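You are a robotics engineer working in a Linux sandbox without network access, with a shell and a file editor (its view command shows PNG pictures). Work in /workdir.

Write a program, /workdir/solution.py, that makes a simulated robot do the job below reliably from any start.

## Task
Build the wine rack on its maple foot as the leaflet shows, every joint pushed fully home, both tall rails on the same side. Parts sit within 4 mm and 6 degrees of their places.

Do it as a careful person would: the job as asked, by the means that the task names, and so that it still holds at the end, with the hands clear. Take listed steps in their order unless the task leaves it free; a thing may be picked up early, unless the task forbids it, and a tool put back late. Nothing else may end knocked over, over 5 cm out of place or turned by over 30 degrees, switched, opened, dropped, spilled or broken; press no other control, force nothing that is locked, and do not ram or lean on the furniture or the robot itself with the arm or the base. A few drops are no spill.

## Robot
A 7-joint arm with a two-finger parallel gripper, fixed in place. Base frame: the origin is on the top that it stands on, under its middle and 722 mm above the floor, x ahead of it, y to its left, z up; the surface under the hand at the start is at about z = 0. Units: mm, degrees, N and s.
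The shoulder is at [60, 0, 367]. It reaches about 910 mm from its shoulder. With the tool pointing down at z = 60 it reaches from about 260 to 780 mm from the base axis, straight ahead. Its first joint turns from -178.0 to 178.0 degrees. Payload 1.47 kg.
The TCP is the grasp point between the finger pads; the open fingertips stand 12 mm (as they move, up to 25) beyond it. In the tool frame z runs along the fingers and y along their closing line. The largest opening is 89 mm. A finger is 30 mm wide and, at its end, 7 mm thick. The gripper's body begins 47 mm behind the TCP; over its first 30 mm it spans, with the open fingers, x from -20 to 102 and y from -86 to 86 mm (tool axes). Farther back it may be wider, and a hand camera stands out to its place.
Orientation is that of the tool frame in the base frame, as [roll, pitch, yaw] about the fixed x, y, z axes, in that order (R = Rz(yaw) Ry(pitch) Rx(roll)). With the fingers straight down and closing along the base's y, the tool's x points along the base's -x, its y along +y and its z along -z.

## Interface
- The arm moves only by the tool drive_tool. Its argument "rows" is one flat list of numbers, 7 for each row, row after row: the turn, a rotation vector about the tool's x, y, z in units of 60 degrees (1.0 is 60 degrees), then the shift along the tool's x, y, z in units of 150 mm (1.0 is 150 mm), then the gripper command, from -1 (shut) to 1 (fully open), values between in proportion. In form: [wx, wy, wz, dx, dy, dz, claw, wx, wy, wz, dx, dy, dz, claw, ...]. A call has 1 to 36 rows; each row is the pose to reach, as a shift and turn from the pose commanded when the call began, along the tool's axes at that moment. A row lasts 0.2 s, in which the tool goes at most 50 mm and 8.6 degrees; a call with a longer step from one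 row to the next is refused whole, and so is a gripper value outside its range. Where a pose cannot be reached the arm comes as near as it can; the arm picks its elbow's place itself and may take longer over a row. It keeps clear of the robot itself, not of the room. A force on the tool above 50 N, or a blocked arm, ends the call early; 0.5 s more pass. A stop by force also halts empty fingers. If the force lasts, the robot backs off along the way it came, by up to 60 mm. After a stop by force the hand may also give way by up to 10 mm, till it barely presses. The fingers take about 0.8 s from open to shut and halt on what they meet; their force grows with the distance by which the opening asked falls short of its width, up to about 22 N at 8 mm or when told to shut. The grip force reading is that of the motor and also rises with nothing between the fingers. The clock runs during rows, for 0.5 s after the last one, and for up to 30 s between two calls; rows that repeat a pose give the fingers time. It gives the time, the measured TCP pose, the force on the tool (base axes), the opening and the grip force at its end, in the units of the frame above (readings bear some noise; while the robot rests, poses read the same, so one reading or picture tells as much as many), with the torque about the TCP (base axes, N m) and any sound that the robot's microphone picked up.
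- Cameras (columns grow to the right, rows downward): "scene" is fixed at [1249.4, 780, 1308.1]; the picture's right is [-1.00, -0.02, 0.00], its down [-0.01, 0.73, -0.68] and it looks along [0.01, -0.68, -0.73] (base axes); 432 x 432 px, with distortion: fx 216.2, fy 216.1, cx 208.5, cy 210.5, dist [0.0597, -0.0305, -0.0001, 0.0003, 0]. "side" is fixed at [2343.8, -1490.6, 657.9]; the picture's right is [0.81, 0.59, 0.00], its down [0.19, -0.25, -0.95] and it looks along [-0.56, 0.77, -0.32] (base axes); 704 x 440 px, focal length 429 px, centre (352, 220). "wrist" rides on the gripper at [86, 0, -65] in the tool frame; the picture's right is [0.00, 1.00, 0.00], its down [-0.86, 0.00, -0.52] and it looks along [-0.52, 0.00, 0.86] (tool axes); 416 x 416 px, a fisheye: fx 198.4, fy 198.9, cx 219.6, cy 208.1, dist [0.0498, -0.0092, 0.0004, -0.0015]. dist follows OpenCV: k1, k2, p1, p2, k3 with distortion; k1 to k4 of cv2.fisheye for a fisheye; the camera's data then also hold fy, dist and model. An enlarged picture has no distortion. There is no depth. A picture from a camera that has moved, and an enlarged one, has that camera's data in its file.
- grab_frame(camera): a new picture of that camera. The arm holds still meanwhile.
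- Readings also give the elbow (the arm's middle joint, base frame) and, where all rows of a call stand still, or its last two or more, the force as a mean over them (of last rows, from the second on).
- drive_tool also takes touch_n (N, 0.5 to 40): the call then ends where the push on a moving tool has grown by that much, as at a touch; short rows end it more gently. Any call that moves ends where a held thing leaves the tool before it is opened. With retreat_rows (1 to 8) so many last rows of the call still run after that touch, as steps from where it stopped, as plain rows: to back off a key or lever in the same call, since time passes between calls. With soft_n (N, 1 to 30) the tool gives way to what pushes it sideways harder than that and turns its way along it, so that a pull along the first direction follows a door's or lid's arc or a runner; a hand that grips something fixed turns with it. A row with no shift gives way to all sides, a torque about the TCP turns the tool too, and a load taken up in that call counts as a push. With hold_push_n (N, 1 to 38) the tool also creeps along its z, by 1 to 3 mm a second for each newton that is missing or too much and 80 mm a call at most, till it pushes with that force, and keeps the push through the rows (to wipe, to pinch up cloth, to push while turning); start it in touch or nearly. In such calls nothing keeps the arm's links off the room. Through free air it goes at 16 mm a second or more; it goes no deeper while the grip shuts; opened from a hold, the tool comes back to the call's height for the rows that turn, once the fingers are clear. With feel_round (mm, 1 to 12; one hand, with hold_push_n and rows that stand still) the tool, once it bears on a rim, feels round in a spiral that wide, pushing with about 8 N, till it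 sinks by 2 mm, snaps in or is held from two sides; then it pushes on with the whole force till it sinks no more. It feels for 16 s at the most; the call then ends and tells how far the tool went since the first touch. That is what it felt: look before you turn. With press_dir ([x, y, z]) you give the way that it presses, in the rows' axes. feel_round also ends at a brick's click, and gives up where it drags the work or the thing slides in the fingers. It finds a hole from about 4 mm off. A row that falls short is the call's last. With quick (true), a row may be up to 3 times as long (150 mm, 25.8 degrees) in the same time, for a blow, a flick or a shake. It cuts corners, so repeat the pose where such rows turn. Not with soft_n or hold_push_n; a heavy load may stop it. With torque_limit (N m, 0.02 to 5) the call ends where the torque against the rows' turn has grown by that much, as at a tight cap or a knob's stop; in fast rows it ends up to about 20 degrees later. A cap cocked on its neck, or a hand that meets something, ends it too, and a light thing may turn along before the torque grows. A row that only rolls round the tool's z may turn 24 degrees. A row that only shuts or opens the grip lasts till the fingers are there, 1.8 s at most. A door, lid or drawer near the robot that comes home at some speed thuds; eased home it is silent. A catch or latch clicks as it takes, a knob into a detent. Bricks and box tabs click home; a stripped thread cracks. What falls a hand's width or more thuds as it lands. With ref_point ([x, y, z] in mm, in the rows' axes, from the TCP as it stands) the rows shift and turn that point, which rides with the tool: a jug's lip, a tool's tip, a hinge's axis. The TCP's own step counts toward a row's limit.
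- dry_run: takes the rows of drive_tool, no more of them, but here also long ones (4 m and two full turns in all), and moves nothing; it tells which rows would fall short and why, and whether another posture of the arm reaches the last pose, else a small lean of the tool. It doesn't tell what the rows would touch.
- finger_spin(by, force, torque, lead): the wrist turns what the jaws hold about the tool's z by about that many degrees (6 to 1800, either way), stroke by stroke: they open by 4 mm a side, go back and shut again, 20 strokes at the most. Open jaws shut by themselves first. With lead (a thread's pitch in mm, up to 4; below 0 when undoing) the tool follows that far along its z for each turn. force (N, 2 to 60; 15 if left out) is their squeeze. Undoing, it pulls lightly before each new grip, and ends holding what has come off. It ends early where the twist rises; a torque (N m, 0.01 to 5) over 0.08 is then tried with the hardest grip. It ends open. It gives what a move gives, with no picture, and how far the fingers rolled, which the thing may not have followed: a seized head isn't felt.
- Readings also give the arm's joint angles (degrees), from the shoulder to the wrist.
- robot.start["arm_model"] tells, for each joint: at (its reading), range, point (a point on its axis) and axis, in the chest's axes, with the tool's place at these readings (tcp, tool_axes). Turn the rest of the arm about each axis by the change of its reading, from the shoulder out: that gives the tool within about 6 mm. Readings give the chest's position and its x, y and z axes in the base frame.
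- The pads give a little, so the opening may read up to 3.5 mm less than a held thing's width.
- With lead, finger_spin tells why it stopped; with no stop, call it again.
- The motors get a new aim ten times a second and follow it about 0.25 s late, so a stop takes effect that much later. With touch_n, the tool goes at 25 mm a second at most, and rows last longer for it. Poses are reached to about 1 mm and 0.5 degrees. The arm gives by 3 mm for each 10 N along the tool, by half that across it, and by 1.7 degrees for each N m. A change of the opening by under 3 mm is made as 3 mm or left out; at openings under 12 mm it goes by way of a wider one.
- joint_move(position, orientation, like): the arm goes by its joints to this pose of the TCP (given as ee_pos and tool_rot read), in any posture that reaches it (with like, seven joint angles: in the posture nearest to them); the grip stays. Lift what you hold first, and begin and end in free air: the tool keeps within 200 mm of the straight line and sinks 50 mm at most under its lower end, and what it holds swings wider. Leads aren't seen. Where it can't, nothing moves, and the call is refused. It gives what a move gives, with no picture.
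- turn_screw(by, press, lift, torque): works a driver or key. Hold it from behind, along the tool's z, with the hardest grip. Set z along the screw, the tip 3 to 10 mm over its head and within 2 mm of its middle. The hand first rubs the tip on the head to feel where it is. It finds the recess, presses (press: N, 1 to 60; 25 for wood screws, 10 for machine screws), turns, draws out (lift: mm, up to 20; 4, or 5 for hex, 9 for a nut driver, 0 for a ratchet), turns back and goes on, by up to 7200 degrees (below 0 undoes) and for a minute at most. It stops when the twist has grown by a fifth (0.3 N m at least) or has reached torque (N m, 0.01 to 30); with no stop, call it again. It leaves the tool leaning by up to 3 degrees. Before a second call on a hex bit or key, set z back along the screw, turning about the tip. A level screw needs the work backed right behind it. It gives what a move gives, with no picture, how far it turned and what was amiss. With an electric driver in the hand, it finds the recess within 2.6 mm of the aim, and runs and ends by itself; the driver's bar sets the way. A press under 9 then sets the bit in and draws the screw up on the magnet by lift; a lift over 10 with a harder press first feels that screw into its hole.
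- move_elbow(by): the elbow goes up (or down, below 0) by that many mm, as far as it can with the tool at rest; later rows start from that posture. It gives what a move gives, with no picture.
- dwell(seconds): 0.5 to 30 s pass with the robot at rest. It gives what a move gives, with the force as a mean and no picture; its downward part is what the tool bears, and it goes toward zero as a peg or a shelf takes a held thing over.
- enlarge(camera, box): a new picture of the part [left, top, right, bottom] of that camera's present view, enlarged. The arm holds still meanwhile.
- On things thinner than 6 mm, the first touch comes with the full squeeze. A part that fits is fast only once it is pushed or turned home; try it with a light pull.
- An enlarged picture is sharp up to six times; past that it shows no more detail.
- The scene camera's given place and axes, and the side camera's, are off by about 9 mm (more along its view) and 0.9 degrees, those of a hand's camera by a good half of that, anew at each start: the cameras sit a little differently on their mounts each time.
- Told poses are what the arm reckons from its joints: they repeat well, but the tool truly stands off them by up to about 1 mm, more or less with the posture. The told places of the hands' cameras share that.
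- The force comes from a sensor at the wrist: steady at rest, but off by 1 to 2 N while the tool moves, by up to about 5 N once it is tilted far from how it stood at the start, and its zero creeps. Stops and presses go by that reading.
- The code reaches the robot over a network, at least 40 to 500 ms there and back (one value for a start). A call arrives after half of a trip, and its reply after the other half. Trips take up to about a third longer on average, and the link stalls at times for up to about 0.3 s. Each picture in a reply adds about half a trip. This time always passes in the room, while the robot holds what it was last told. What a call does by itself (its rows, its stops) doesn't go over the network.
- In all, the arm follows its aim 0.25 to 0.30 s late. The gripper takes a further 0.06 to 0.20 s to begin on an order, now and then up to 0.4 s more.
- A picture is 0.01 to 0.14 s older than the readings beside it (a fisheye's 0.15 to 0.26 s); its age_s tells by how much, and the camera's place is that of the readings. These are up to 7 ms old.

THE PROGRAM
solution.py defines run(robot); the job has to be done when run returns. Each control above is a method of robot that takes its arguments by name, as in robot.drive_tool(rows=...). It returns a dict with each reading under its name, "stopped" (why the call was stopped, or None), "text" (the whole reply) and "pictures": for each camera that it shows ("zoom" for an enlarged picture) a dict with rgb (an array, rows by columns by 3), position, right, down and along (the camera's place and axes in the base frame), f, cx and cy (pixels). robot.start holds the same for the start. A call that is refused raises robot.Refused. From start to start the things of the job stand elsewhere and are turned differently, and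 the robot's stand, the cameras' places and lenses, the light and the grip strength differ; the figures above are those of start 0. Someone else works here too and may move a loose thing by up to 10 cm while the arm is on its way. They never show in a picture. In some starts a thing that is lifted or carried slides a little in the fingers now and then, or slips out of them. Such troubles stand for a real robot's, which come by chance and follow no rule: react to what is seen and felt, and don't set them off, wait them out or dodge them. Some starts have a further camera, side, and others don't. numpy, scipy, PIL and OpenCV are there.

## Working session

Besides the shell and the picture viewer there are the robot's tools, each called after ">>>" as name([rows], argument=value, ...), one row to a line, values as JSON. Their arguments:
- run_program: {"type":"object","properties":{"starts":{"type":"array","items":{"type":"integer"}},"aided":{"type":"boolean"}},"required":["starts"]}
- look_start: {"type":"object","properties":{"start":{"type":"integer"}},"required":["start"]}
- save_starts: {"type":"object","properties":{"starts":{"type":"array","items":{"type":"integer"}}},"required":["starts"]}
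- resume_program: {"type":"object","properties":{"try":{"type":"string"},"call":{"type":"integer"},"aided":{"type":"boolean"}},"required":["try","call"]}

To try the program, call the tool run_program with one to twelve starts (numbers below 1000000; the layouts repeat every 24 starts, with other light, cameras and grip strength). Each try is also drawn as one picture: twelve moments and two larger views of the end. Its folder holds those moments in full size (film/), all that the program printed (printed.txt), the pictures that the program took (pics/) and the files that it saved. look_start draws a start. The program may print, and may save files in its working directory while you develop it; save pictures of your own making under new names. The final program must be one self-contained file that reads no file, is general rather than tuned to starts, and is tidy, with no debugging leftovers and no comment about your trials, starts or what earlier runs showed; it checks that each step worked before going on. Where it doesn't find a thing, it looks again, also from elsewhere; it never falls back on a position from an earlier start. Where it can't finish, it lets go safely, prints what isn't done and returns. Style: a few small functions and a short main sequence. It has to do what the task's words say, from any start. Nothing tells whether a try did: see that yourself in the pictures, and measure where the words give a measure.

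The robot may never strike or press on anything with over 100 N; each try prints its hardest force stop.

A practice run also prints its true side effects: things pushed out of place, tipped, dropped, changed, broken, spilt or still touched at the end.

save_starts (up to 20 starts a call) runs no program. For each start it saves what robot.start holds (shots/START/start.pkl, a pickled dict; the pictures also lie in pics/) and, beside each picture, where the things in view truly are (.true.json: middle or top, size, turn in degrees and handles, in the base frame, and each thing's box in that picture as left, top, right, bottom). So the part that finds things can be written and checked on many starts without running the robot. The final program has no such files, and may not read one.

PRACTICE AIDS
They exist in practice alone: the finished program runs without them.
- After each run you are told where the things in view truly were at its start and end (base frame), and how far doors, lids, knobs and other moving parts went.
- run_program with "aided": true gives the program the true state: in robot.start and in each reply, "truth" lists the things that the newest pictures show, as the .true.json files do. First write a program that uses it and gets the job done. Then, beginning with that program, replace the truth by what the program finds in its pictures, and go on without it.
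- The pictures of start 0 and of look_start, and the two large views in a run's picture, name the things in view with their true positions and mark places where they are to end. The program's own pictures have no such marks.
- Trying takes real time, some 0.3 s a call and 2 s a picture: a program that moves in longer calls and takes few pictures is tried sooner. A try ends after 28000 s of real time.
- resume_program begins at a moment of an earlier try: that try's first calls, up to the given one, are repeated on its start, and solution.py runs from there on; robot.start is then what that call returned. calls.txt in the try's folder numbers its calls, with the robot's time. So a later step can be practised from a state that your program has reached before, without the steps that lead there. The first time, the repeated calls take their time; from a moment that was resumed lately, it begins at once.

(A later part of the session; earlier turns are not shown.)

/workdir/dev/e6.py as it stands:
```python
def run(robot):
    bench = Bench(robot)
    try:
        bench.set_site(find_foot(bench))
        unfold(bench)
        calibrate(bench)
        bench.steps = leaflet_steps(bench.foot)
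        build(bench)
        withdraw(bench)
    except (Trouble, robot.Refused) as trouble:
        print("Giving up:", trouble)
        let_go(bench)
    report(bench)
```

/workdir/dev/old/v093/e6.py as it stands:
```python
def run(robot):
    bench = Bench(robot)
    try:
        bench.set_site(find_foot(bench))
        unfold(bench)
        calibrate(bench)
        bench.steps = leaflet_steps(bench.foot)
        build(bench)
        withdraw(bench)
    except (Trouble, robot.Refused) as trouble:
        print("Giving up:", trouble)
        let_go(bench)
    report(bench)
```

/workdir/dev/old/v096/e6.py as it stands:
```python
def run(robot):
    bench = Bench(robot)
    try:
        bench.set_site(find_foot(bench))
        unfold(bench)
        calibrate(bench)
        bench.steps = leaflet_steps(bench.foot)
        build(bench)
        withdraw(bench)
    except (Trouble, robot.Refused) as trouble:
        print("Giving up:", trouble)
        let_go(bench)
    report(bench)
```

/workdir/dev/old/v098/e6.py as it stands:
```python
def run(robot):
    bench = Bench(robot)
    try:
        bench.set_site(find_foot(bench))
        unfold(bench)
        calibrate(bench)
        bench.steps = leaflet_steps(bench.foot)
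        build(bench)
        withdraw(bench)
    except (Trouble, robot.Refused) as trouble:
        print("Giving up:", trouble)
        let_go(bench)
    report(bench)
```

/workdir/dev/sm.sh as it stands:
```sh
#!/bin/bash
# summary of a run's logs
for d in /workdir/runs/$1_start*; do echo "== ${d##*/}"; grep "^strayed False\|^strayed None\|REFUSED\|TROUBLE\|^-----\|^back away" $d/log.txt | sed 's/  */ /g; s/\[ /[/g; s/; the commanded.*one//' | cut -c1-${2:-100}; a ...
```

>>> run_program(starts=[3117,3118,3119,3120,3121,3122,3124,3125,3134,3147,3151,3158])

```text
start 3117: the program ran to its end; ended at 848 s after 578 calls; force stops 0; side effects: none; picture: runs/098_start3117/film.png
truly, at the start (base frame, mm): tall notched rail middle [375.0, -585.0, 45.0], turned 180.0 degrees; low scalloped rail middle [375.0, -641.0, 35.0], turned -180.0 degrees; notched maple runner middle [375.0, -200.0, 25.0], turned 90.0 degrees; tall notched rail middle [375.0, -697.0, 45.0], turned 180.0 degrees; low scalloped rail middle [375.0, -753.0, 35.0], turned -180.0 degrees; notched maple runner middle [375.0, -143.0, 25.0], turned 90.0 degrees; turned walnut post middle [480.0, -22.0, 89.0], turned 90.0 degrees; red finial middle [221.0, -161.0, 27.0], turned 0.0 degrees; turned walnut post middle [410.0, -22.0, 89.0], turned 90.0 degrees; turned walnut post middle [340.0, -22.0, 89.0], turned 90.0 degrees; red finial middle [160.0, -109.0, 12.0], turned 165.0 degrees; turned walnut post middle [270.0, -22.0, 89.0], turned 90.0 degrees; red finial middle [344.0, -97.0, 27.0], turned -164.0 degrees; wine rack leaflet middle [48.0, -410.0, 133.0], turned 94.0 degrees; maple rack foot middle [345.0, -390.0, 25.0], turned 90.0 degrees; wine rack parts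 board middle [375.0, -390.0, 15.0], turned 90.0 degrees
truly, at the end (base frame, mm): tall notched rail middle [403.0, -388.0, 45.0], turned 90.0 degrees; low scalloped rail middle [283.0, -388.0, 35.0], turned 90.0 degrees; notched maple runner middle [343.0, -518.0, 146.0], turned 90.0 degrees; tall notched rail middle [403.0, -388.0, 166.0], turned -90.0 degrees; low scalloped rail middle [283.0, -388.0, 156.0], turned -90.0 degrees; notched maple runner middle [343.0, -258.0, 146.0], turned 90.0 degrees; turned walnut post middle [436.0, -518.0, 97.0], turned 31.0 degrees; red finial middle [250.0, -518.0, 174.0], turned -30.0 degrees; turned walnut post middle [436.0, -258.0, 97.0], turned 60.0 degrees; red finial middle [436.0, -518.0, 174.0], turned -148.0 degrees; turned walnut post middle [250.0, -518.0, 97.0], turned 13.0 degrees; red finial middle [251.0, -258.0, 174.0], turned 151.0 degrees; turned walnut post middle [250.0, -258.0, 97.0], turned 45.0 degrees; red finial middle [437.0, -258.0, 174.0], turned -166.0 degrees; maple rack foot middle [343.0, -388.0, 25.0], turned 90.0 degrees; wine rack parts board middle [375.0, -390.0, 15.0], turned 90.0 degrees
The rack is built.

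start 3118: the program ran to its end; ended at 934 s after 580 calls; force stops 0; side effects: none; picture: runs/098_start3118/film.png
truly, at the start (base frame, mm): tall notched rail middle [375.0, -585.0, 45.0], turned 180.0 degrees; low scalloped rail middle [375.0, -641.0, 35.0], turned 180.0 degrees; notched maple runner middle [375.0, -200.0, 25.0], turned 90.0 degrees; tall notched rail middle [375.0, -697.0, 45.0], turned 180.0 degrees; low scalloped rail middle [375.0, -753.0, 35.0], turned 180.0 degrees; notched maple runner middle [375.0, -143.0, 25.0], turned 90.0 degrees; turned walnut post middle [480.0, -22.0, 89.0], turned 90.0 degrees; red finial middle [216.0, -102.0, 27.0], turned 173.0 degrees; turned walnut post middle [410.0, -22.0, 89.0], turned 90.0 degrees; red finial middle [126.0, -198.0, 12.0], turned 105.0 degrees; turned walnut post middle [340.0, -22.0, 89.0], turned 90.0 degrees; red finial middle [506.0, -245.0, 27.0], turned 87.0 degrees; turned walnut post middle [270.0, -22.0, 89.0], turned 90.0 degrees; red finial middle [421.0, -82.0, 27.0], turned -22.0 degrees; maple rack foot middle [345.0, -390.0, 25.0], turned 90.0 degrees; wine rack parts board middle [375.0, -390.0, 15.0], turned 90.0 degrees
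truly, at the end (base frame, mm): tall notched rail middle [403.0, -389.0, 45.0], turned 90.0 degrees; low scalloped rail middle [284.0, -389.0, 35.0], turned 90.0 degrees; notched maple runner middle [343.0, -519.0, 146.0], turned 90.0 degrees; tall notched rail middle [403.0, -389.0, 166.0], turned -90.0 degrees; low scalloped rail middle [283.0, -389.0, 156.0], turned -90.0 degrees; notched maple runner middle [344.0, -259.0, 146.0], turned 90.0 degrees; turned walnut post middle [436.0, -519.0, 97.0], turned 31.0 degrees; red finial middle [251.0, -519.0, 174.0], turned 141.0 degrees; turned walnut post middle [437.0, -259.0, 97.0], turned 60.0 degrees; red finial middle [251.0, -259.0, 174.0], turned 29.0 degrees; turned walnut post middle [250.0, -519.0, 97.0], turned 16.0 degrees; red finial middle [437.0, -519.0, 174.0], turned 72.0 degrees; turned walnut post middle [251.0, -259.0, 97.0], turned 31.0 degrees; red finial middle [437.0, -259.0, 174.0], turned -27.0 degrees; maple rack foot middle [343.0, -389.0, 25.0], turned 90.0 degrees; wine rack parts board middle [375.0, -390.0, 15.0], turned 90.0 degrees
The rack is built.

start 3119: the program ran to its end; ended at 1282 s after 793 calls; force stops 0; side effects: none; picture: runs/098_start3119/film.png
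truly, at the start (base frame, mm): tall notched rail middle [375.0, -535.0, 45.0], turned 180.0 degrees; low scalloped rail middle [375.0, -591.0, 35.0], turned 180.0 degrees; notched maple runner middle [375.0, -150.0, 25.0], turned 90.0 degrees; tall notched rail middle [375.0, -647.0, 45.0], turned 180.0 degrees; low scalloped rail middle [375.0, -703.0, 35.0], turned 180.0 degrees; notched maple runner middle [375.0, -93.0, 25.0], turned 90.0 degrees; turned walnut post middle [480.0, 28.0, 89.0], turned 90.0 degrees; red finial middle [507.0, -227.0, 27.0], turned -144.0 degrees; turned walnut post middle [410.0, 28.0, 89.0], turned 90.0 degrees; red finial middle [189.0, -173.0, 12.0], turned 81.0 degrees; turned walnut post middle [340.0, 28.0, 89.0], turned 90.0 degrees; red finial middle [456.0, -51.0, 27.0], turned -172.0 degrees; turned walnut post middle [270.0, 28.0, 89.0], turned 90.0 degrees; red finial middle [499.0, -23.0, 27.0], turned 48.0 degrees; wine rack parts board middle [375.0, -340.0, 15.0], turned 90.0 degrees; maple rack foot middle [345.0, -340.0, 25.0], turned 90.0 degrees
truly, at the end (base frame, mm): tall notched rail middle [403.0, -339.0, 45.0], turned 90.0 degrees; low scalloped rail middle [283.0, -338.0, 35.0], turned 90.0 degrees; notched maple runner middle [342.0, -469.0, 146.0], turned 89.0 degrees; tall notched rail middle [403.0, -339.0, 166.0], turned 90.0 degrees; low scalloped rail middle [283.0, -338.0, 156.0], turned -90.0 degrees; notched maple runner middle [344.0, -209.0, 146.0], turned 89.0 degrees; turned walnut post middle [435.0, -469.0, 97.0], turned 56.0 degrees; red finial middle [435.0, -470.0, 174.0], turned 2.0 degrees; turned walnut post middle [437.0, -209.0, 97.0], turned 60.0 degrees; red finial middle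 [250.0, -207.0, 174.0], turned 133.0 degrees; turned walnut post middle [249.0, -468.0, 97.0], turned 26.0 degrees; red finial middle [437.0, -210.0, 174.0], turned -172.0 degrees; turned walnut post middle [251.0, -207.0, 97.0], turned 31.0 degrees; red finial middle [249.0, -467.0, 174.0], turned 35.0 degrees; maple rack foot middle [343.0, -338.0, 25.0], turned 90.0 degrees; wine rack parts board middle [375.0, -340.0, 15.0], turned 90.0 degrees
Trying again: a runner is not where it was
Trying again: the arm was stopped on its way: stopped in row 8: the held thing left the tool; the commanded pose is now the measured one
Trying again: the rack is not where it was
Trying again: the arm was stopped on its way: stopped in row 4: the held thing left the tool; the commanded pose is now the measured one
Trying again: the arm was stopped on its way: stopped in row 1: the held thing left the tool; the commanded pose is now the measured one
The rack is built.

start 3120: the program ran to its end; ended at 968 s after 595 calls; force stops 0; side effects: none; picture: runs/098_start3120/film.png
truly, at the start (base frame, mm): tall notched rail middle [375.0, -585.0, 45.0], turned 180.0 degrees; low scalloped rail middle [375.0, -641.0, 35.0], turned 180.0 degrees; notched maple runner middle [346.0, -203.0, 25.0], turned -91.0 degrees; tall notched rail middle [375.0, -697.0, 45.0], turned 180.0 degrees; low scalloped rail middle [375.0, -753.0, 35.0], turned 180.0 degrees; notched maple runner middle [375.0, -143.0, 25.0], turned 90.0 degrees; turned walnut post middle [480.0, -22.0, 89.0], turned 90.0 degrees; red finial middle [249.0, -63.0, 27.0], turned 15.0 degrees; turned walnut post middle [410.0, -22.0, 89.0], turned 90.0 degrees; red finial middle [526.0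, -158.0, 27.0], turned -174.0 degrees; turned walnut post middle [340.0, -22.0, 89.0], turned 90.0 degrees; red finial middle [455.0, -85.0, 27.0], turned 143.0 degrees; turned walnut post middle [270.0, -22.0, 89.0], turned 90.0 degrees; red finial middle [156.0, -116.0, 12.0], turned 25.0 degrees
truly, at the end (base frame, mm): tall notched rail middle [404.0, -388.0, 45.0], turned 90.0 degrees; low scalloped rail middle [284.0, -388.0, 35.0], turned 90.0 degrees; notched maple runner middle [344.0, -518.0, 146.0], turned -90.0 degrees; tall notched rail middle [404.0, -388.0, 166.0], turned -90.0 degrees; low scalloped rail middle [284.0, -388.0, 156.0], turned -90.0 degrees; notched maple runner middle [345.0, -258.0, 146.0], turned 90.0 degrees; turned walnut post middle [437.0, -518.0, 97.0], turned 31.0 degrees; red finial middle [252.0, -518.0, 174.0], turned -46.0 degrees; turned walnut post middle [438.0, -258.0, 97.0], turned 50.0 degrees; red finial middle [437.0, -518.0, 174.0], turned -174.0 degrees; turned walnut post middle [251.0, -518.0, 97.0], turned 13.0 degrees; red finial middle [438.0, -258.0, 174.0], turned 144.0 degrees; turned walnut post middle [252.0, -258.0, 97.0], turned 30.0 degrees; red finial middle [252.0, -258.0, 174.0], turned 151.0 degrees; maple rack foot middle [344.0, -388.0, 25.0], turned 90.0 degrees; wine rack parts board middle [375.0, -390.0, 15.0], turned 90.0 degrees
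Trying again: a runner is not in the fingers
The rack is built.

start 3121: the program ran to its end; ended at 831 s after 496 calls; force stops 0; side effects: none; picture: runs/098_start3121/film.png
truly, at the start (base frame, mm): tall notched rail middle [679.0, -148.0, 45.0], turned -135.0 degrees; low scalloped rail middle [755.0, -185.0, 35.0], turned -135.0 degrees; notched maple runner middle [587.0, 159.0, 25.0], turned -143.0 degrees; tall notched rail middle [758.0, -228.0, 45.0], turned -135.0 degrees; low scalloped rail middle [798.0, -267.0, 35.0], turned -135.0 degrees; notched maple runner middle [365.0, 99.0, 25.0], turned 125.0 degrees; turned walnut post middle [355.0, 324.0, 89.0], turned 135.0 degrees; red finial middle [440.0, 287.0, 27.0], turned 121.0 degrees; turned walnut post middle [305.0, 274.0, 89.0], turned 135.0 degrees; red finial middle [247.0, 153.0, 27.0], turned 56.0 degrees; turned walnut post middle [256.0, 225.0, 89.0], turned 135.0 degrees; red finial middle [300.0, 180.0, 27.0], turned 135.0 degrees; turned walnut post middle [206.0, 175.0, 89.0], turned 135.0 degrees; red finial middle [274.0, 105.0, 27.0], turned 53.0 degrees; wine rack leaflet middle [324.0, -303.0, 133.0], turned 129.0 degrees; maple rack foot middle [520.0, -32.0, 25.0], turned 135.0 degrees
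truly, at the end (base frame, mm): tall notched rail middle [561.0, 12.0, 45.0], turned 135.0 degrees; low scalloped rail middle [475.0, -73.0, 35.0], turned -45.0 degrees; notched maple runner middle [610.0, -123.0, 146.0], turned -45.0 degrees; tall notched rail middle [561.0, 12.0, 166.0], turned -45.0 degrees; low scalloped rail middle [476.0, -73.0, 156.0], turned -45.0 degrees; notched maple runner middle [427.0, 62.0, 146.0], turned 135.0 degrees; turned walnut post middle [676.0, -57.0, 97.0], turned 91.0 degrees; red finial middle [676.0, -57.0, 174.0], turned 120.0 degrees; turned walnut post middle [492.0, 127.0, 97.0], turned 105.0 degrees; red finial middle [361.0, -3.0, 174.0], turned -33.0 degrees; turned walnut post middle [544.0, -188.0, 97.0], turned 77.0 degrees; red finial middle [492.0, 128.0, 174.0], turned 136.0 degrees; turned walnut post middle [361.0, -3.0, 97.0], turned 91.0 degrees; red finial middle [544.0, -188.0, 174.0], turned 38.0 degrees; maple rack foot middle [518.0, -30.0, 25.0], turned 135.0 degrees; wine rack parts board middle [541.0, -10.0, 15.0], turned 135.0 degrees
The rack is built.

start 3122: the program ran to its end; ended at 853 s after 558 calls; force stops 0; side effects: none; picture: runs/098_start3122/film.png
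truly, at the start (base frame, mm): tall notched rail middle [375.0, -585.0, 45.0], turned 180.0 degrees; low scalloped rail middle [375.0, -641.0, 35.0], turned 180.0 degrees; notched maple runner middle [375.0, -200.0, 25.0], turned 90.0 degrees; tall notched rail middle [375.0, -697.0, 45.0], turned 180.0 degrees; low scalloped rail middle [375.0, -753.0, 35.0], turned 180.0 degrees; notched maple runner middle [375.0, -143.0, 25.0], turned 90.0 degrees; turned walnut post middle [480.0, -22.0, 89.0], turned 90.0 degrees; turned walnut post middle [410.0, -22.0, 89.0], turned 90.0 degrees; red finial middle [239.0, -179.0, 27.0], turned 2.0 degrees; turned walnut post middle [340.0, -22.0, 89.0], turned 90.0 degrees; turned walnut post middle [270.0, -22.0, 89.0], turned 90.0 degrees; red finial middle [281.0, 22.0, 15.0], turned -147.0 degrees; wine rack leaflet middle [3.0, -417.0, 133.0], turned 101.0 degrees; maple rack foot middle [345.0, -390.0, 25.0], turned 90.0 degrees; wine rack parts board middle [375.0, -390.0, 15.0], turned 90.0 degrees
truly, at the end (base frame, mm): tall notched rail middle [404.0, -389.0, 45.0], turned 90.0 degrees; low scalloped rail middle [284.0, -388.0, 35.0], turned 90.0 degrees; notched maple runner middle [344.0, -519.0, 146.0], turned 90.0 degrees; tall notched rail middle [404.0, -388.0, 166.0], turned -90.0 degrees; low scalloped rail middle [284.0, -388.0, 156.0], turned -90.0 degrees; notched maple runner middle [344.0, -259.0, 146.0], turned 90.0 degrees; turned walnut post middle [437.0, -519.0, 97.0], turned 31.0 degrees; red finial middle [252.0, -519.0, 174.0], turned -176.0 degrees; turned walnut post middle [437.0, -259.0, 97.0], turned 60.0 degrees; red finial middle [438.0, -259.0, 174.0], turned -67.0 degrees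; turned walnut post middle [251.0, -519.0, 97.0], turned 10.0 degrees; red finial middle [437.0, -519.0, 174.0], turned 142.0 degrees; turned walnut post middle [251.0, -258.0, 97.0], turned 32.0 degrees; red finial middle [251.0, -258.0, 174.0], turned -89.0 degrees; maple rack foot middle [344.0, -388.0, 25.0], turned 90.0 degrees; wine rack parts board middle [375.0, -390.0, 15.0], turned 90.0 degrees
Trying again: a finial is not where it was
The rack is built.

start 3124: the program ran to its end; ended at 741 s after 510 calls; force stops 0; side effects: none; picture: runs/098_start3124/film.png
truly, at the start (base frame, mm): tall notched rail middle [375.0, -585.0, 45.0], turned 180.0 degrees; low scalloped rail middle [375.0, -641.0, 35.0], turned 180.0 degrees; notched maple runner middle [375.0, -200.0, 25.0], turned 90.0 degrees; tall notched rail middle [375.0, -697.0, 45.0], turned 180.0 degrees; low scalloped rail middle [375.0, -753.0, 35.0], turned 180.0 degrees; notched maple runner middle [375.0, -143.0, 25.0], turned 90.0 degrees; turned walnut post middle [480.0, -22.0, 89.0], turned 90.0 degrees; red finial middle [496.0, -352.0, 27.0], turned -47.0 degrees; turned walnut post middle [410.0, -22.0, 89.0], turned 90.0 degrees; red finial middle [547.0, -11.0, 15.0], turned 22.0 degrees; turned walnut post middle [340.0, -22.0, 89.0], turned 90.0 degrees; red finial middle [518.0, -171.0, 27.0], turned -25.0 degrees; turned walnut post middle [270.0, -22.0, 89.0], turned 90.0 degrees; red finial middle [220.0, -142.0, 27.0], turned 41.0 degrees; maple rack foot middle [345.0, -390.0, 25.0], turned 90.0 degrees; wine rack parts board middle [375.0, -390.0, 15.0], turned 90.0 degrees
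truly, at the end (base frame, mm): tall notched rail middle [404.0, -389.0, 45.0], turned 90.0 degrees; low scalloped rail middle [284.0, -389.0, 35.0], turned 90.0 degrees; notched maple runner middle [345.0, -519.0, 146.0], turned 90.0 degrees; tall notched rail middle [404.0, -389.0, 166.0], turned -90.0 degrees; low scalloped rail middle [284.0, -389.0, 156.0], turned -90.0 degrees; notched maple runner middle [344.0, -259.0, 146.0], turned 90.0 degrees; turned walnut post middle [437.0, -519.0, 97.0], turned 31.0 degrees; red finial middle [438.0, -519.0, 174.0], turned -16.0 degrees; turned walnut post middle [437.0, -259.0, 97.0], turned 60.0 degrees; red finial middle [251.0, -520.0, 174.0], turned -129.0 degrees; turned walnut post middle [251.0, -519.0, 97.0], turned 31.0 degrees; red finial middle [437.0, -259.0, 174.0], turned -29.0 degrees; turned walnut post middle [251.0, -259.0, 97.0], turned 31.0 degrees; red finial middle [251.0, -259.0, 174.0], turned 43.0 degrees; maple rack foot middle [344.0, -389.0, 25.0], turned 90.0 degrees; wine rack parts board middle [375.0, -390.0, 15.0], turned 90.0 degrees
The rack is built.

start 3125: the program ran to its end; ended at 752 s after 511 calls; force stops 0; side effects: none; picture: runs/098_start3125/film.png
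truly, at the start (base frame, mm): tall notched rail middle [608.0, -78.0, 45.0], turned -135.0 degrees; low scalloped rail middle [648.0, -117.0, 35.0], turned -135.0 degrees; notched maple runner middle [336.0, 195.0, 25.0], turned 135.0 degrees; tall notched rail middle [687.0, -157.0, 45.0], turned -135.0 degrees; low scalloped rail middle [727.0, -196.0, 35.0], turned -135.0 degrees; notched maple runner middle [295.0, 235.0, 25.0], turned 135.0 degrees; turned walnut post middle [284.0, 395.0, 89.0], turned 135.0 degrees; red finial middle [505.0, 226.0, 27.0], turned 180.0 degrees; turned walnut post middle [235.0, 345.0, 89.0], turned 135.0 degrees; red finial middle [312.0, 430.0, 27.0], turned -68.0 degrees; turned walnut post middle [185.0, 296.0, 89.0], turned 135.0 degrees; red finial middle [457.0, 255.0, 27.0], turned -15.0 degrees; turned walnut post middle [136.0, 246.0, 89.0], turned 135.0 degrees; red finial middle [419.0, 337.0, 27.0], turned 86.0 degrees
truly, at the end (base frame, mm): tall notched rail middle [490.0, 79.0, 45.0], turned 134.0 degrees; low scalloped rail middle [404.0, -5.0, 35.0], turned -46.0 degrees; notched maple runner middle [538.0, -56.0, 146.0], turned 134.0 degrees; tall notched rail middle [490.0, 79.0, 166.0], turned -46.0 degrees; low scalloped rail middle [405.0, -5.0, 156.0], turned -46.0 degrees; notched maple runner middle [357.0, 130.0, 146.0], turned 134.0 degrees; turned walnut post middle [605.0, 9.0, 97.0], turned 77.0 degrees; red finial middle [605.0, 9.0, 174.0], turned -178.0 degrees; turned walnut post middle [423.0, 195.0, 97.0], turned -59.0 degrees; red finial middle [290.0, 65.0, 174.0], turned 92.0 degrees; turned walnut post middle [472.0, -121.0, 97.0], turned 61.0 degrees; red finial middle [423.0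, 195.0, 174.0], turned -67.0 degrees; turned walnut post middle [290.0, 65.0, 97.0], turned 73.0 degrees; red finial middle [472.0, -121.0, 174.0], turned 53.0 degrees; maple rack foot middle [447.0, 37.0, 25.0], turned 134.0 degrees; wine rack parts board middle [470.0, 60.0, 15.0], turned 135.0 degrees
The rack is built.

start 3134: the program ran to its end; ended at 795 s after 532 calls; force stops 0; side effects: none; picture: runs/098_start3134/film.png
truly, at the start (base frame, mm): tall notched rail middle [375.0, -585.0, 45.0], turned 180.0 degrees; low scalloped rail middle [375.0, -641.0, 35.0], turned 180.0 degrees; notched maple runner middle [375.0, -200.0, 25.0], turned 90.0 degrees; tall notched rail middle [375.0, -697.0, 45.0], turned 180.0 degrees; low scalloped rail middle [375.0, -753.0, 35.0], turned 180.0 degrees; notched maple runner middle [375.0, -143.0, 25.0], turned 90.0 degrees; turned walnut post middle [480.0, -22.0, 89.0], turned 90.0 degrees; red finial middle [549.0, -238.0, 15.0], turned -154.0 degrees; turned walnut post middle [410.0, -22.0, 89.0], turned 90.0 degrees; red finial middle [549.0, -352.0, 15.0], turned -15.0 degrees; turned walnut post middle [340.0, -22.0, 89.0], turned 90.0 degrees; red finial middle [508.0, -284.0, 27.0], turned -108.0 degrees; turned walnut post middle [270.0, -22.0, 89.0], turned 90.0 degrees; red finial middle [201.0, -234.0, 15.0], turned -66.0 degrees
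truly, at the end (base frame, mm): tall notched rail middle [403.0, -388.0, 45.0], turned 90.0 degrees; low scalloped rail middle [283.0, -388.0, 35.0], turned 90.0 degrees; notched maple runner middle [343.0, -519.0, 146.0], turned 90.0 degrees; tall notched rail middle [403.0, -388.0, 166.0], turned -90.0 degrees; low scalloped rail middle [283.0, -389.0, 156.0], turned -90.0 degrees; notched maple runner middle [343.0, -258.0, 146.0], turned 90.0 degrees; turned walnut post middle [436.0, -518.0, 97.0], turned 31.0 degrees; red finial middle [250.0, -519.0, 174.0], turned -125.0 degrees; turned walnut post middle [435.0, -258.0, 97.0], turned 60.0 degrees; red finial middle [436.0, -518.0, 174.0], turned 149.0 degrees; turned walnut post middle [250.0, -519.0, 97.0], turned 13.0 degrees; red finial middle [436.0, -258.0, 174.0], turned -90.0 degrees; turned walnut post middle [250.0, -258.0, 97.0], turned 45.0 degrees; red finial middle [249.0, -258.0, 174.0], turned 106.0 degrees; maple rack foot middle [342.0, -388.0, 25.0], turned 90.0 degrees; wine rack parts board middle [375.0, -390.0, 15.0], turned 90.0 degrees
The rack is built.

start 3147: the program ran to its end; ended at 746 s after 489 calls; force stops 0; side effects: none; picture: runs/098_start3147/film.png
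truly, at the start (base frame, mm): tall notched rail middle [679.0, -148.0, 45.0], turned -135.0 degrees; low scalloped rail middle [718.0, -188.0, 35.0], turned -135.0 degrees; notched maple runner middle [588.0, 147.0, 25.0], turned -145.0 degrees; tall notched rail middle [758.0, -228.0, 45.0], turned -135.0 degrees; low scalloped rail middle [798.0, -267.0, 35.0], turned -135.0 degrees; notched maple runner middle [366.0, 164.0, 25.0], turned 135.0 degrees; turned walnut post middle [355.0, 324.0, 89.0], turned 135.0 degrees; red finial middle [474.0, 184.0, 27.0], turned 138.0 degrees; turned walnut post middle [305.0, 274.0, 89.0], turned 135.0 degrees; red finial middle [376.0, 369.0, 27.0], turned 160.0 degrees; turned walnut post middle [256.0, 225.0, 89.0], turned 135.0 degrees; red finial middle [269.0, 53.0, 27.0], turned 178.0 degrees; turned walnut post middle [206.0, 175.0, 89.0], turned 135.0 degrees; red finial middle [259.0, 155.0, 27.0], turned -8.0 degrees; maple rack foot middle [520.0, -32.0, 25.0], turned 135.0 degrees; wine rack parts board middle [541.0, -11.0, 15.0], turned 135.0 degrees
truly, at the end (base frame, mm): tall notched rail middle [562.0, 10.0, 45.0], turned 135.0 degrees; low scalloped rail middle [476.0, -74.0, 35.0], turned 135.0 degrees; notched maple runner middle [611.0, -124.0, 146.0], turned -45.0 degrees; tall notched rail middle [561.0, 11.0, 166.0], turned -45.0 degrees; low scalloped rail middle [476.0, -74.0, 156.0], turned -45.0 degrees; notched maple runner middle [428.0, 61.0, 146.0], turned 135.0 degrees; turned walnut post middle [677.0, -59.0, 97.0], turned 90.0 degrees; red finial middle [677.0, -58.0, 174.0], turned 109.0 degrees; turned walnut post middle [493.0, 126.0, 97.0], turned 104.0 degrees; red finial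 middle [494.0, 126.0, 174.0], turned 143.0 degrees; turned walnut post middle [545.0, -189.0, 97.0], turned 76.0 degrees; red finial middle [545.0, -189.0, 174.0], turned 165.0 degrees; turned walnut post middle [362.0, -5.0, 97.0], turned 91.0 degrees; red finial middle [362.0, -5.0, 174.0], turned -39.0 degrees; maple rack foot middle [519.0, -32.0, 25.0], turned 135.0 degrees; wine rack parts board middle [541.0, -11.0, 15.0], turned 135.0 degrees
The rack is built.

start 3151: the program ran to its end; ended at 924 s after 565 calls; force stops 0; side effects: none; picture: runs/098_start3151/film.png
truly, at the start (base frame, mm): tall notched rail middle [679.0, -148.0, 45.0], turned -135.0 degrees; low scalloped rail middle [718.0, -188.0, 35.0], turned -135.0 degrees; notched maple runner middle [406.0, 124.0, 25.0], turned 135.0 degrees; tall notched rail middle [758.0, -228.0, 45.0], turned -135.0 degrees; low scalloped rail middle [798.0, -267.0, 35.0], turned -135.0 degrees; notched maple runner middle [366.0, 164.0, 25.0], turned 135.0 degrees; turned walnut post middle [355.0, 324.0, 89.0], turned 135.0 degrees; red finial middle [541.0, 154.0, 27.0], turned -122.0 degrees; turned walnut post middle [305.0, 274.0, 89.0], turned 135.0 degrees; red finial middle [305.0, -20.0, 15.0], turned 134.0 degrees; turned walnut post middle [256.0, 225.0, 89.0], turned 135.0 degrees; red finial middle [385.0, 292.0, 27.0], turned -176.0 degrees; turned walnut post middle [206.0, 175.0, 89.0], turned 135.0 degrees; red finial middle [255.0, 58.0, 27.0], turned -164.0 degrees; wine rack leaflet middle [278.0, -240.0, 133.0], turned 133.0 degrees; maple rack foot middle [520.0, -32.0, 25.0], turned 135.0 degrees
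truly, at the end (base frame, mm): tall notched rail middle [560.0, 11.0, 45.0], turned 135.0 degrees; low scalloped rail middle [475.0, -74.0, 35.0], turned 135.0 degrees; notched maple runner middle [610.0, -123.0, 146.0], turned 135.0 degrees; tall notched rail middle [560.0, 11.0, 166.0], turned -45.0 degrees; low scalloped rail middle [475.0, -74.0, 156.0], turned -45.0 degrees; notched maple runner middle [426.0, 60.0, 146.0], turned 135.0 degrees; turned walnut post middle [676.0, -58.0, 97.0], turned 90.0 degrees; red finial middle [676.0, -58.0, 174.0], turned -92.0 degrees; turned walnut post middle [492.0, 126.0, 97.0], turned 105.0 degrees; red finial middle [491.0, 126.0, 174.0], turned 102.0 degrees; turned walnut post middle [544.0, -189.0, 97.0], turned 78.0 degrees; red finial middle [545.0, -189.0, 174.0], turned -119.0 degrees; turned walnut post middle [360.0, -5.0, 97.0], turned 90.0 degrees; red finial middle [360.0, -5.0, 174.0], turned -154.0 degrees; maple rack foot middle [518.0, -32.0, 25.0], turned 135.0 degrees; wine rack parts board middle [541.0, -10.0, 15.0], turned 135.0 degrees
Trying again: a finial is not in the fingers
The rack is built.

start 3158: the program ran to its end; ended at 812 s after 529 calls; force stops 0; side effects: none; picture: runs/098_start3158/film.png
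truly, at the start (base frame, mm): tall notched rail middle [375.0, -585.0, 45.0], turned 180.0 degrees; low scalloped rail middle [375.0, -641.0, 35.0], turned -180.0 degrees; notched maple runner middle [375.0, -200.0, 25.0], turned 90.0 degrees; tall notched rail middle [375.0, -697.0, 45.0], turned 180.0 degrees; low scalloped rail middle [375.0, -753.0, 35.0], turned -180.0 degrees; notched maple runner middle [375.0, -143.0, 25.0], turned 90.0 degrees; turned walnut post middle [480.0, -22.0, 89.0], turned 90.0 degrees; turned walnut post middle [410.0, -22.0, 89.0], turned 90.0 degrees; red finial middle [549.0, -352.0, 15.0], turned -15.0 degrees; turned walnut post middle [340.0, -22.0, 89.0], turned 90.0 degrees; turned walnut post middle [270.0, -22.0, 89.0], turned 90.0 degrees; red finial middle [201.0, -234.0, 15.0], turned -66.0 degrees; wine rack leaflet middle [27.0, -431.0, 133.0], turned 82.0 degrees; maple rack foot middle [345.0, -390.0, 25.0], turned 90.0 degrees
truly, at the end (base frame, mm): tall notched rail middle [405.0, -388.0, 45.0], turned 90.0 degrees; low scalloped rail middle [285.0, -388.0, 35.0], turned 90.0 degrees; notched maple runner middle [346.0, -518.0, 146.0], turned 90.0 degrees; tall notched rail middle [406.0, -388.0, 166.0], turned -90.0 degrees; low scalloped rail middle [286.0, -388.0, 156.0], turned -90.0 degrees; notched maple runner middle [345.0, -258.0, 146.0], turned 90.0 degrees; turned walnut post middle [439.0, -518.0, 97.0], turned 37.0 degrees; red finial middle [253.0, -518.0, 174.0], turned 175.0 degrees; turned walnut post middle [438.0, -258.0, 97.0], turned 60.0 degrees; red finial middle [439.0, -518.0, 174.0], turned 149.0 degrees; turned walnut post middle [253.0, -518.0, 97.0], turned 14.0 degrees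; red finial middle [438.0, -258.0, 174.0], turned -89.0 degrees; turned walnut post middle [252.0, -258.0, 97.0], turned 36.0 degrees; red finial middle [252.0, -259.0, 174.0], turned 145.0 degrees; maple rack foot middle [345.0, -388.0, 25.0], turned 90.0 degrees; wine rack parts board middle [375.0, -390.0, 15.0], turned 90.0 degrees
The rack is built.
```

```bash
cd /workdir; dev/sm.sh 098 150 | cut -c1-170; grep -H NOTE runs/098_*/log.txt | cut -c1-150; for r in 3119 3120 3151; do echo == $r; grep -B5 "^TROUBLE" runs/098_start$r/log.txt | grep -v "^  fit\|^gentle" | sed 's/  */ /g' | cut -c1-160; done
```

```text
== 098_start3117
----- low rail [30. -363. 24.] True [-44.81 -5.03 -54.54 -16.07 31.78 -4.61] 32 55 0 32 55 0 505.6
----- finial [-186. 281. -1.] False [-19.72 2.18 -14.81 85.63 45.02 49.47] 46 55 0 46 55 0 755.1
== 098_start3118
----- finial [-219. 193. -1.] False [-23.71 0.77 -17.12 18.62 59.15 10.77] 36 55 0 36 55 0 211.9
----- low rail [32. -362. 24.] True [-44.81 -5.03 -54.54 -16.07 31.78 -4.61] 32 55 0 32 55 0 581.2
----- finial [117. 298. 11.] False [-14.98 3.99 -15.04 -74.56 73.62 -91.2 ] 49 55 0 49 55 0 798.1
----- finial [116. 298. 12.] False [-18.39 4.93 -21.95 8.51 64.61 -13.35] 40 35 0 40 55 0 821.6
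== 098_start3119
----- finial [-155. 166. 1.] False [-19.15 -0.25 -15.58 130.54 19.26 91.46] 49 35 0 39 55 0 207.1
TROUBLE 452.4 [68. 245. 85.] a runner is not where it was
TROUBLE 699.5 [63. 238. 105.] the arm was stopped on its way: stopped in row 8: the held thing left the tool
TROUBLE 799.9 [102. -115. 213.] the rack is not where it was
TROUBLE 915.6 [50. -240. 104.] the arm was stopped on its way: stopped in row 4: the held thing left the tool
----- finial [64. -292. 14.] False [-17.73 -0.17 -15.39 122. 22.66 102.46] 49 55 0 49 55 0 1101.8
TROUBLE 1124.6 [51. -292. 89.] the arm was stopped on its way: stopped in row 1: the held thing left the tool
----- finial [22. -274. 13.] False [-15.5 0. -15. 47.93 80.46 47.92] 51 55 0 51 55 0 1168.6
post pushed 2.67;== 098_start3120
TROUBLE 470.2 [37. 247. 86.] a runner is not in the fingers
----- low rail [30. -363. 24.] True [-44.81 -5.03 -54.54 -16.07 31.78 -4.61] 32 55 0 32 55 0 640.9
----- finial [-189. 274. -1.] False [-19.71 -1.52 -16.62 -39.57 56.83 -22.88] 52 55 0 52 55 0 856.8
== 098_start3121
== 098_start3122
----- low rail [31. -363. 24.] True [-44.81 -5.03 -54.54 -16.07 31.78 -4.61] 32 55 0 32 55 0 506.9
TROUBLE 654.1 [-88. 215. 83.] a finial is not where it was
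== 098_start3124
----- low rail [30. -363. 24.] True [-44.81 -5.03 -54.54 -16.07 31.78 -4.61] 32 55 0 32 55 0 482.0
== 098_start3125
low down 4.03;low pushed 4.03;== 098_start3134
----- finial [-145. 156. 3.] True [-0.42 -0. -29.73 0. -10. -0. ] 40 35 0 40 55 0 194.3
----- low rail [30. -363. 24.] True [-44.81 -5.03 -54.54 -16.07 31.78 -4.61] 32 55 0 32 55 0 524.4
finial down 12.21;== 098_start3147
== 098_start3151
----- finial [-144. 160. 3.] True [-3.31 5.73 -31.15 -10.47 -18.13 -59.37] 40 35 0 34 55 0 219.9
TROUBLE 649.2 [153. 112. 85.] a finial is not in the fingers
== 098_start3158
----- finial [-145. 156. 3.] True [-0.42 0. -29.73 -0. -10. 0. ] 40 35 0 28 55 0 200.8
----- low rail [31. -363. 24.] True [-44.81 -5.03 -54.54 -16.07 31.78 -4.61] 32 55 0 32 55 0 542.8
== 3119
down -0.11 [ 0.32 0.17 0.11 -0.22 -0.32 0.03] [0.4 0.3 0.4] 24.1 stopped in row 2: 
pushed -0.31 [0. 0. 0.7]
verify [ 0.19 0.48 -0.43 0. 0.52 -0.05] 0.92 [0.92 0.77 0.46 0.42 0.43]
===== runner [ 29. 245. 13.] True [ 24.44 -0. -31.55 -0. -15. -0. ] 34 55 0 40 55 0 443.0
inspect runner [ 0.14 0.83 -0.45 -0.03 -0.11 0.48] 0.23
TROUBLE 452.4 [ 68. 245. 85.] a runner is not where it was
--
inspect finial [ 0.93 -2.13 -0.3 -2.05 -0.11 0. ] 0.95
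gripped 23.7 23.2 [0. 0. 0.]
lifted 23.7 [-0.3 0.1 -0.6] 25.69 26.0 694.9
TROUBLE 699.5 [ 63. 238. 105.] the arm was stopped on its way: stopped in row 8: the held thing left the tool; the commanded pose is now the measured one
--
in hand [-0.59 -0.3 -0.38 0.03 0. -0. ] 0.95 [ 0.07 -0.3 -2.4 0.03 0.6 -0. ] 0.96 23.3
support runner [ 1.38 0.67 -0.38 -0. -0.01 0.28] 0.56
TROUBLE 799.9 [ 102. -115. 213.] the rack is not where it was
--
gripped 23.3 22.8 [ 0.3 -0.3 0.3]
lifted 23.3 [ 0. -0.2 -0.4] 25.98 26.0 908.5
TROUBLE 915.6 [ 50. -240. 104.] the arm was stopped on its way: stopped in row 4: the held thing left the tool; the commanded pose is now the measured one
--
inspect finial [ 1.54 0.97 2.09 2.13 -0.27 -0. ] 0.96
gripped 23.3 23.0 [0.5 0. 1.3]
lifted 23.3 [-0.4 0. 0. ] 26.21 26.0 1120.7
TROUBLE 1124.6 [ 51. -292. 89.] the arm was stopped on its way: stopped in row 1: the held thing left the tool; the commanded pose is now the measured one
== 3120
verify [-0.6 1.15 0.17 -0.1 0.21 -0.15] 0.91 [0.91 0.61 0.58 0.48 0.4 ]
===== runner [ 30. 247. 13.] True [ -0.56 0. -31.55 0. -15. -0. ] 40 55 0 40 55 0 447.6
inspect runner [ 0.16 0.33 -0.25 -0.03 0.05 0.02] 0.94
gripped 24.1 23.1 [0.2 0. 0.4]
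lifted 24.1 [ 0.1 0. -0.7] 25.88 26.0 467.9
TROUBLE 470.2 [ 37. 247. 86.] a runner is not in the fingers
== 3151
verify [-0.15 -0.88 0.67 -0.1 0.02 0.07] 0.89 [0.89 0.87 0.28 0.3 0.31 0.4 0.42 0.43 0.63 0.23 0.33 0.31 0.21 0.25 0.46 0.32 0.35]
===== finial [146. 116. 15.] True [ -0.6 0.16 -31.15 -2.62 -19.89 -14.85] 40 55 0 40 55 0 627.3
inspect finial [-0.59 0.19 -0.2 0.03 -0.02 -0. ] 0.95
gripped 24.1 28.4 [ 0.1 -0.2 0.3]
lifted 24.1 [-0.2 -0.1 0.2] 26.06 26.0 647.0
TROUBLE 649.2 [153. 112. 85.] a finial is not in the fingers
```

```bash
cd /workdir && cat dev/final.py && python dev/final.py && wc -l solution.py && awk 'length>120' solution.py | wc -l && grep -n -i -E "debug|pickle|open\(|trial|TODO|truth|imwrite|\.save" solution.py; python -m pyflakes solution.py 2>/dev/null | head
```

```text
"""Writes the clean solution.py: the library without its debugging lines."""
import glob,re
s=''.join(open(f).read() for f in sorted(glob.glob('/workdir/dev/p[0-8]_*.py')))+open('/workdir/dev/e6.py').read()
s=''.join(l for l in s.splitlines(True) if '# DEBUG' not in l).replace(', debug=None','')
assert 'log(' not in s and 'save(' not in s and 'debug' not in s.lower()
compile(s,'solution.py','exec'); open('/workdir/solution.py','w').write(s); print(len(s.splitlines()),'lines')
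1753 lines
1753 solution.py
0
576:    def misses(trial):
577:        part = centred @ nudge(trial[:6]) @ back
578:        return np.concatenate([((view.project(apply(part, points + trial[6] * out)) - pixels) * normal).sum(1) / size
669:            trials = states + random.normal(size=states.shape) * size * [1, 1, 1, 2 * (not shape.turned), 0.7, 0.7]
670:            states, score = np.r_[states, trials], np.r_[score, scores(trials)]
```

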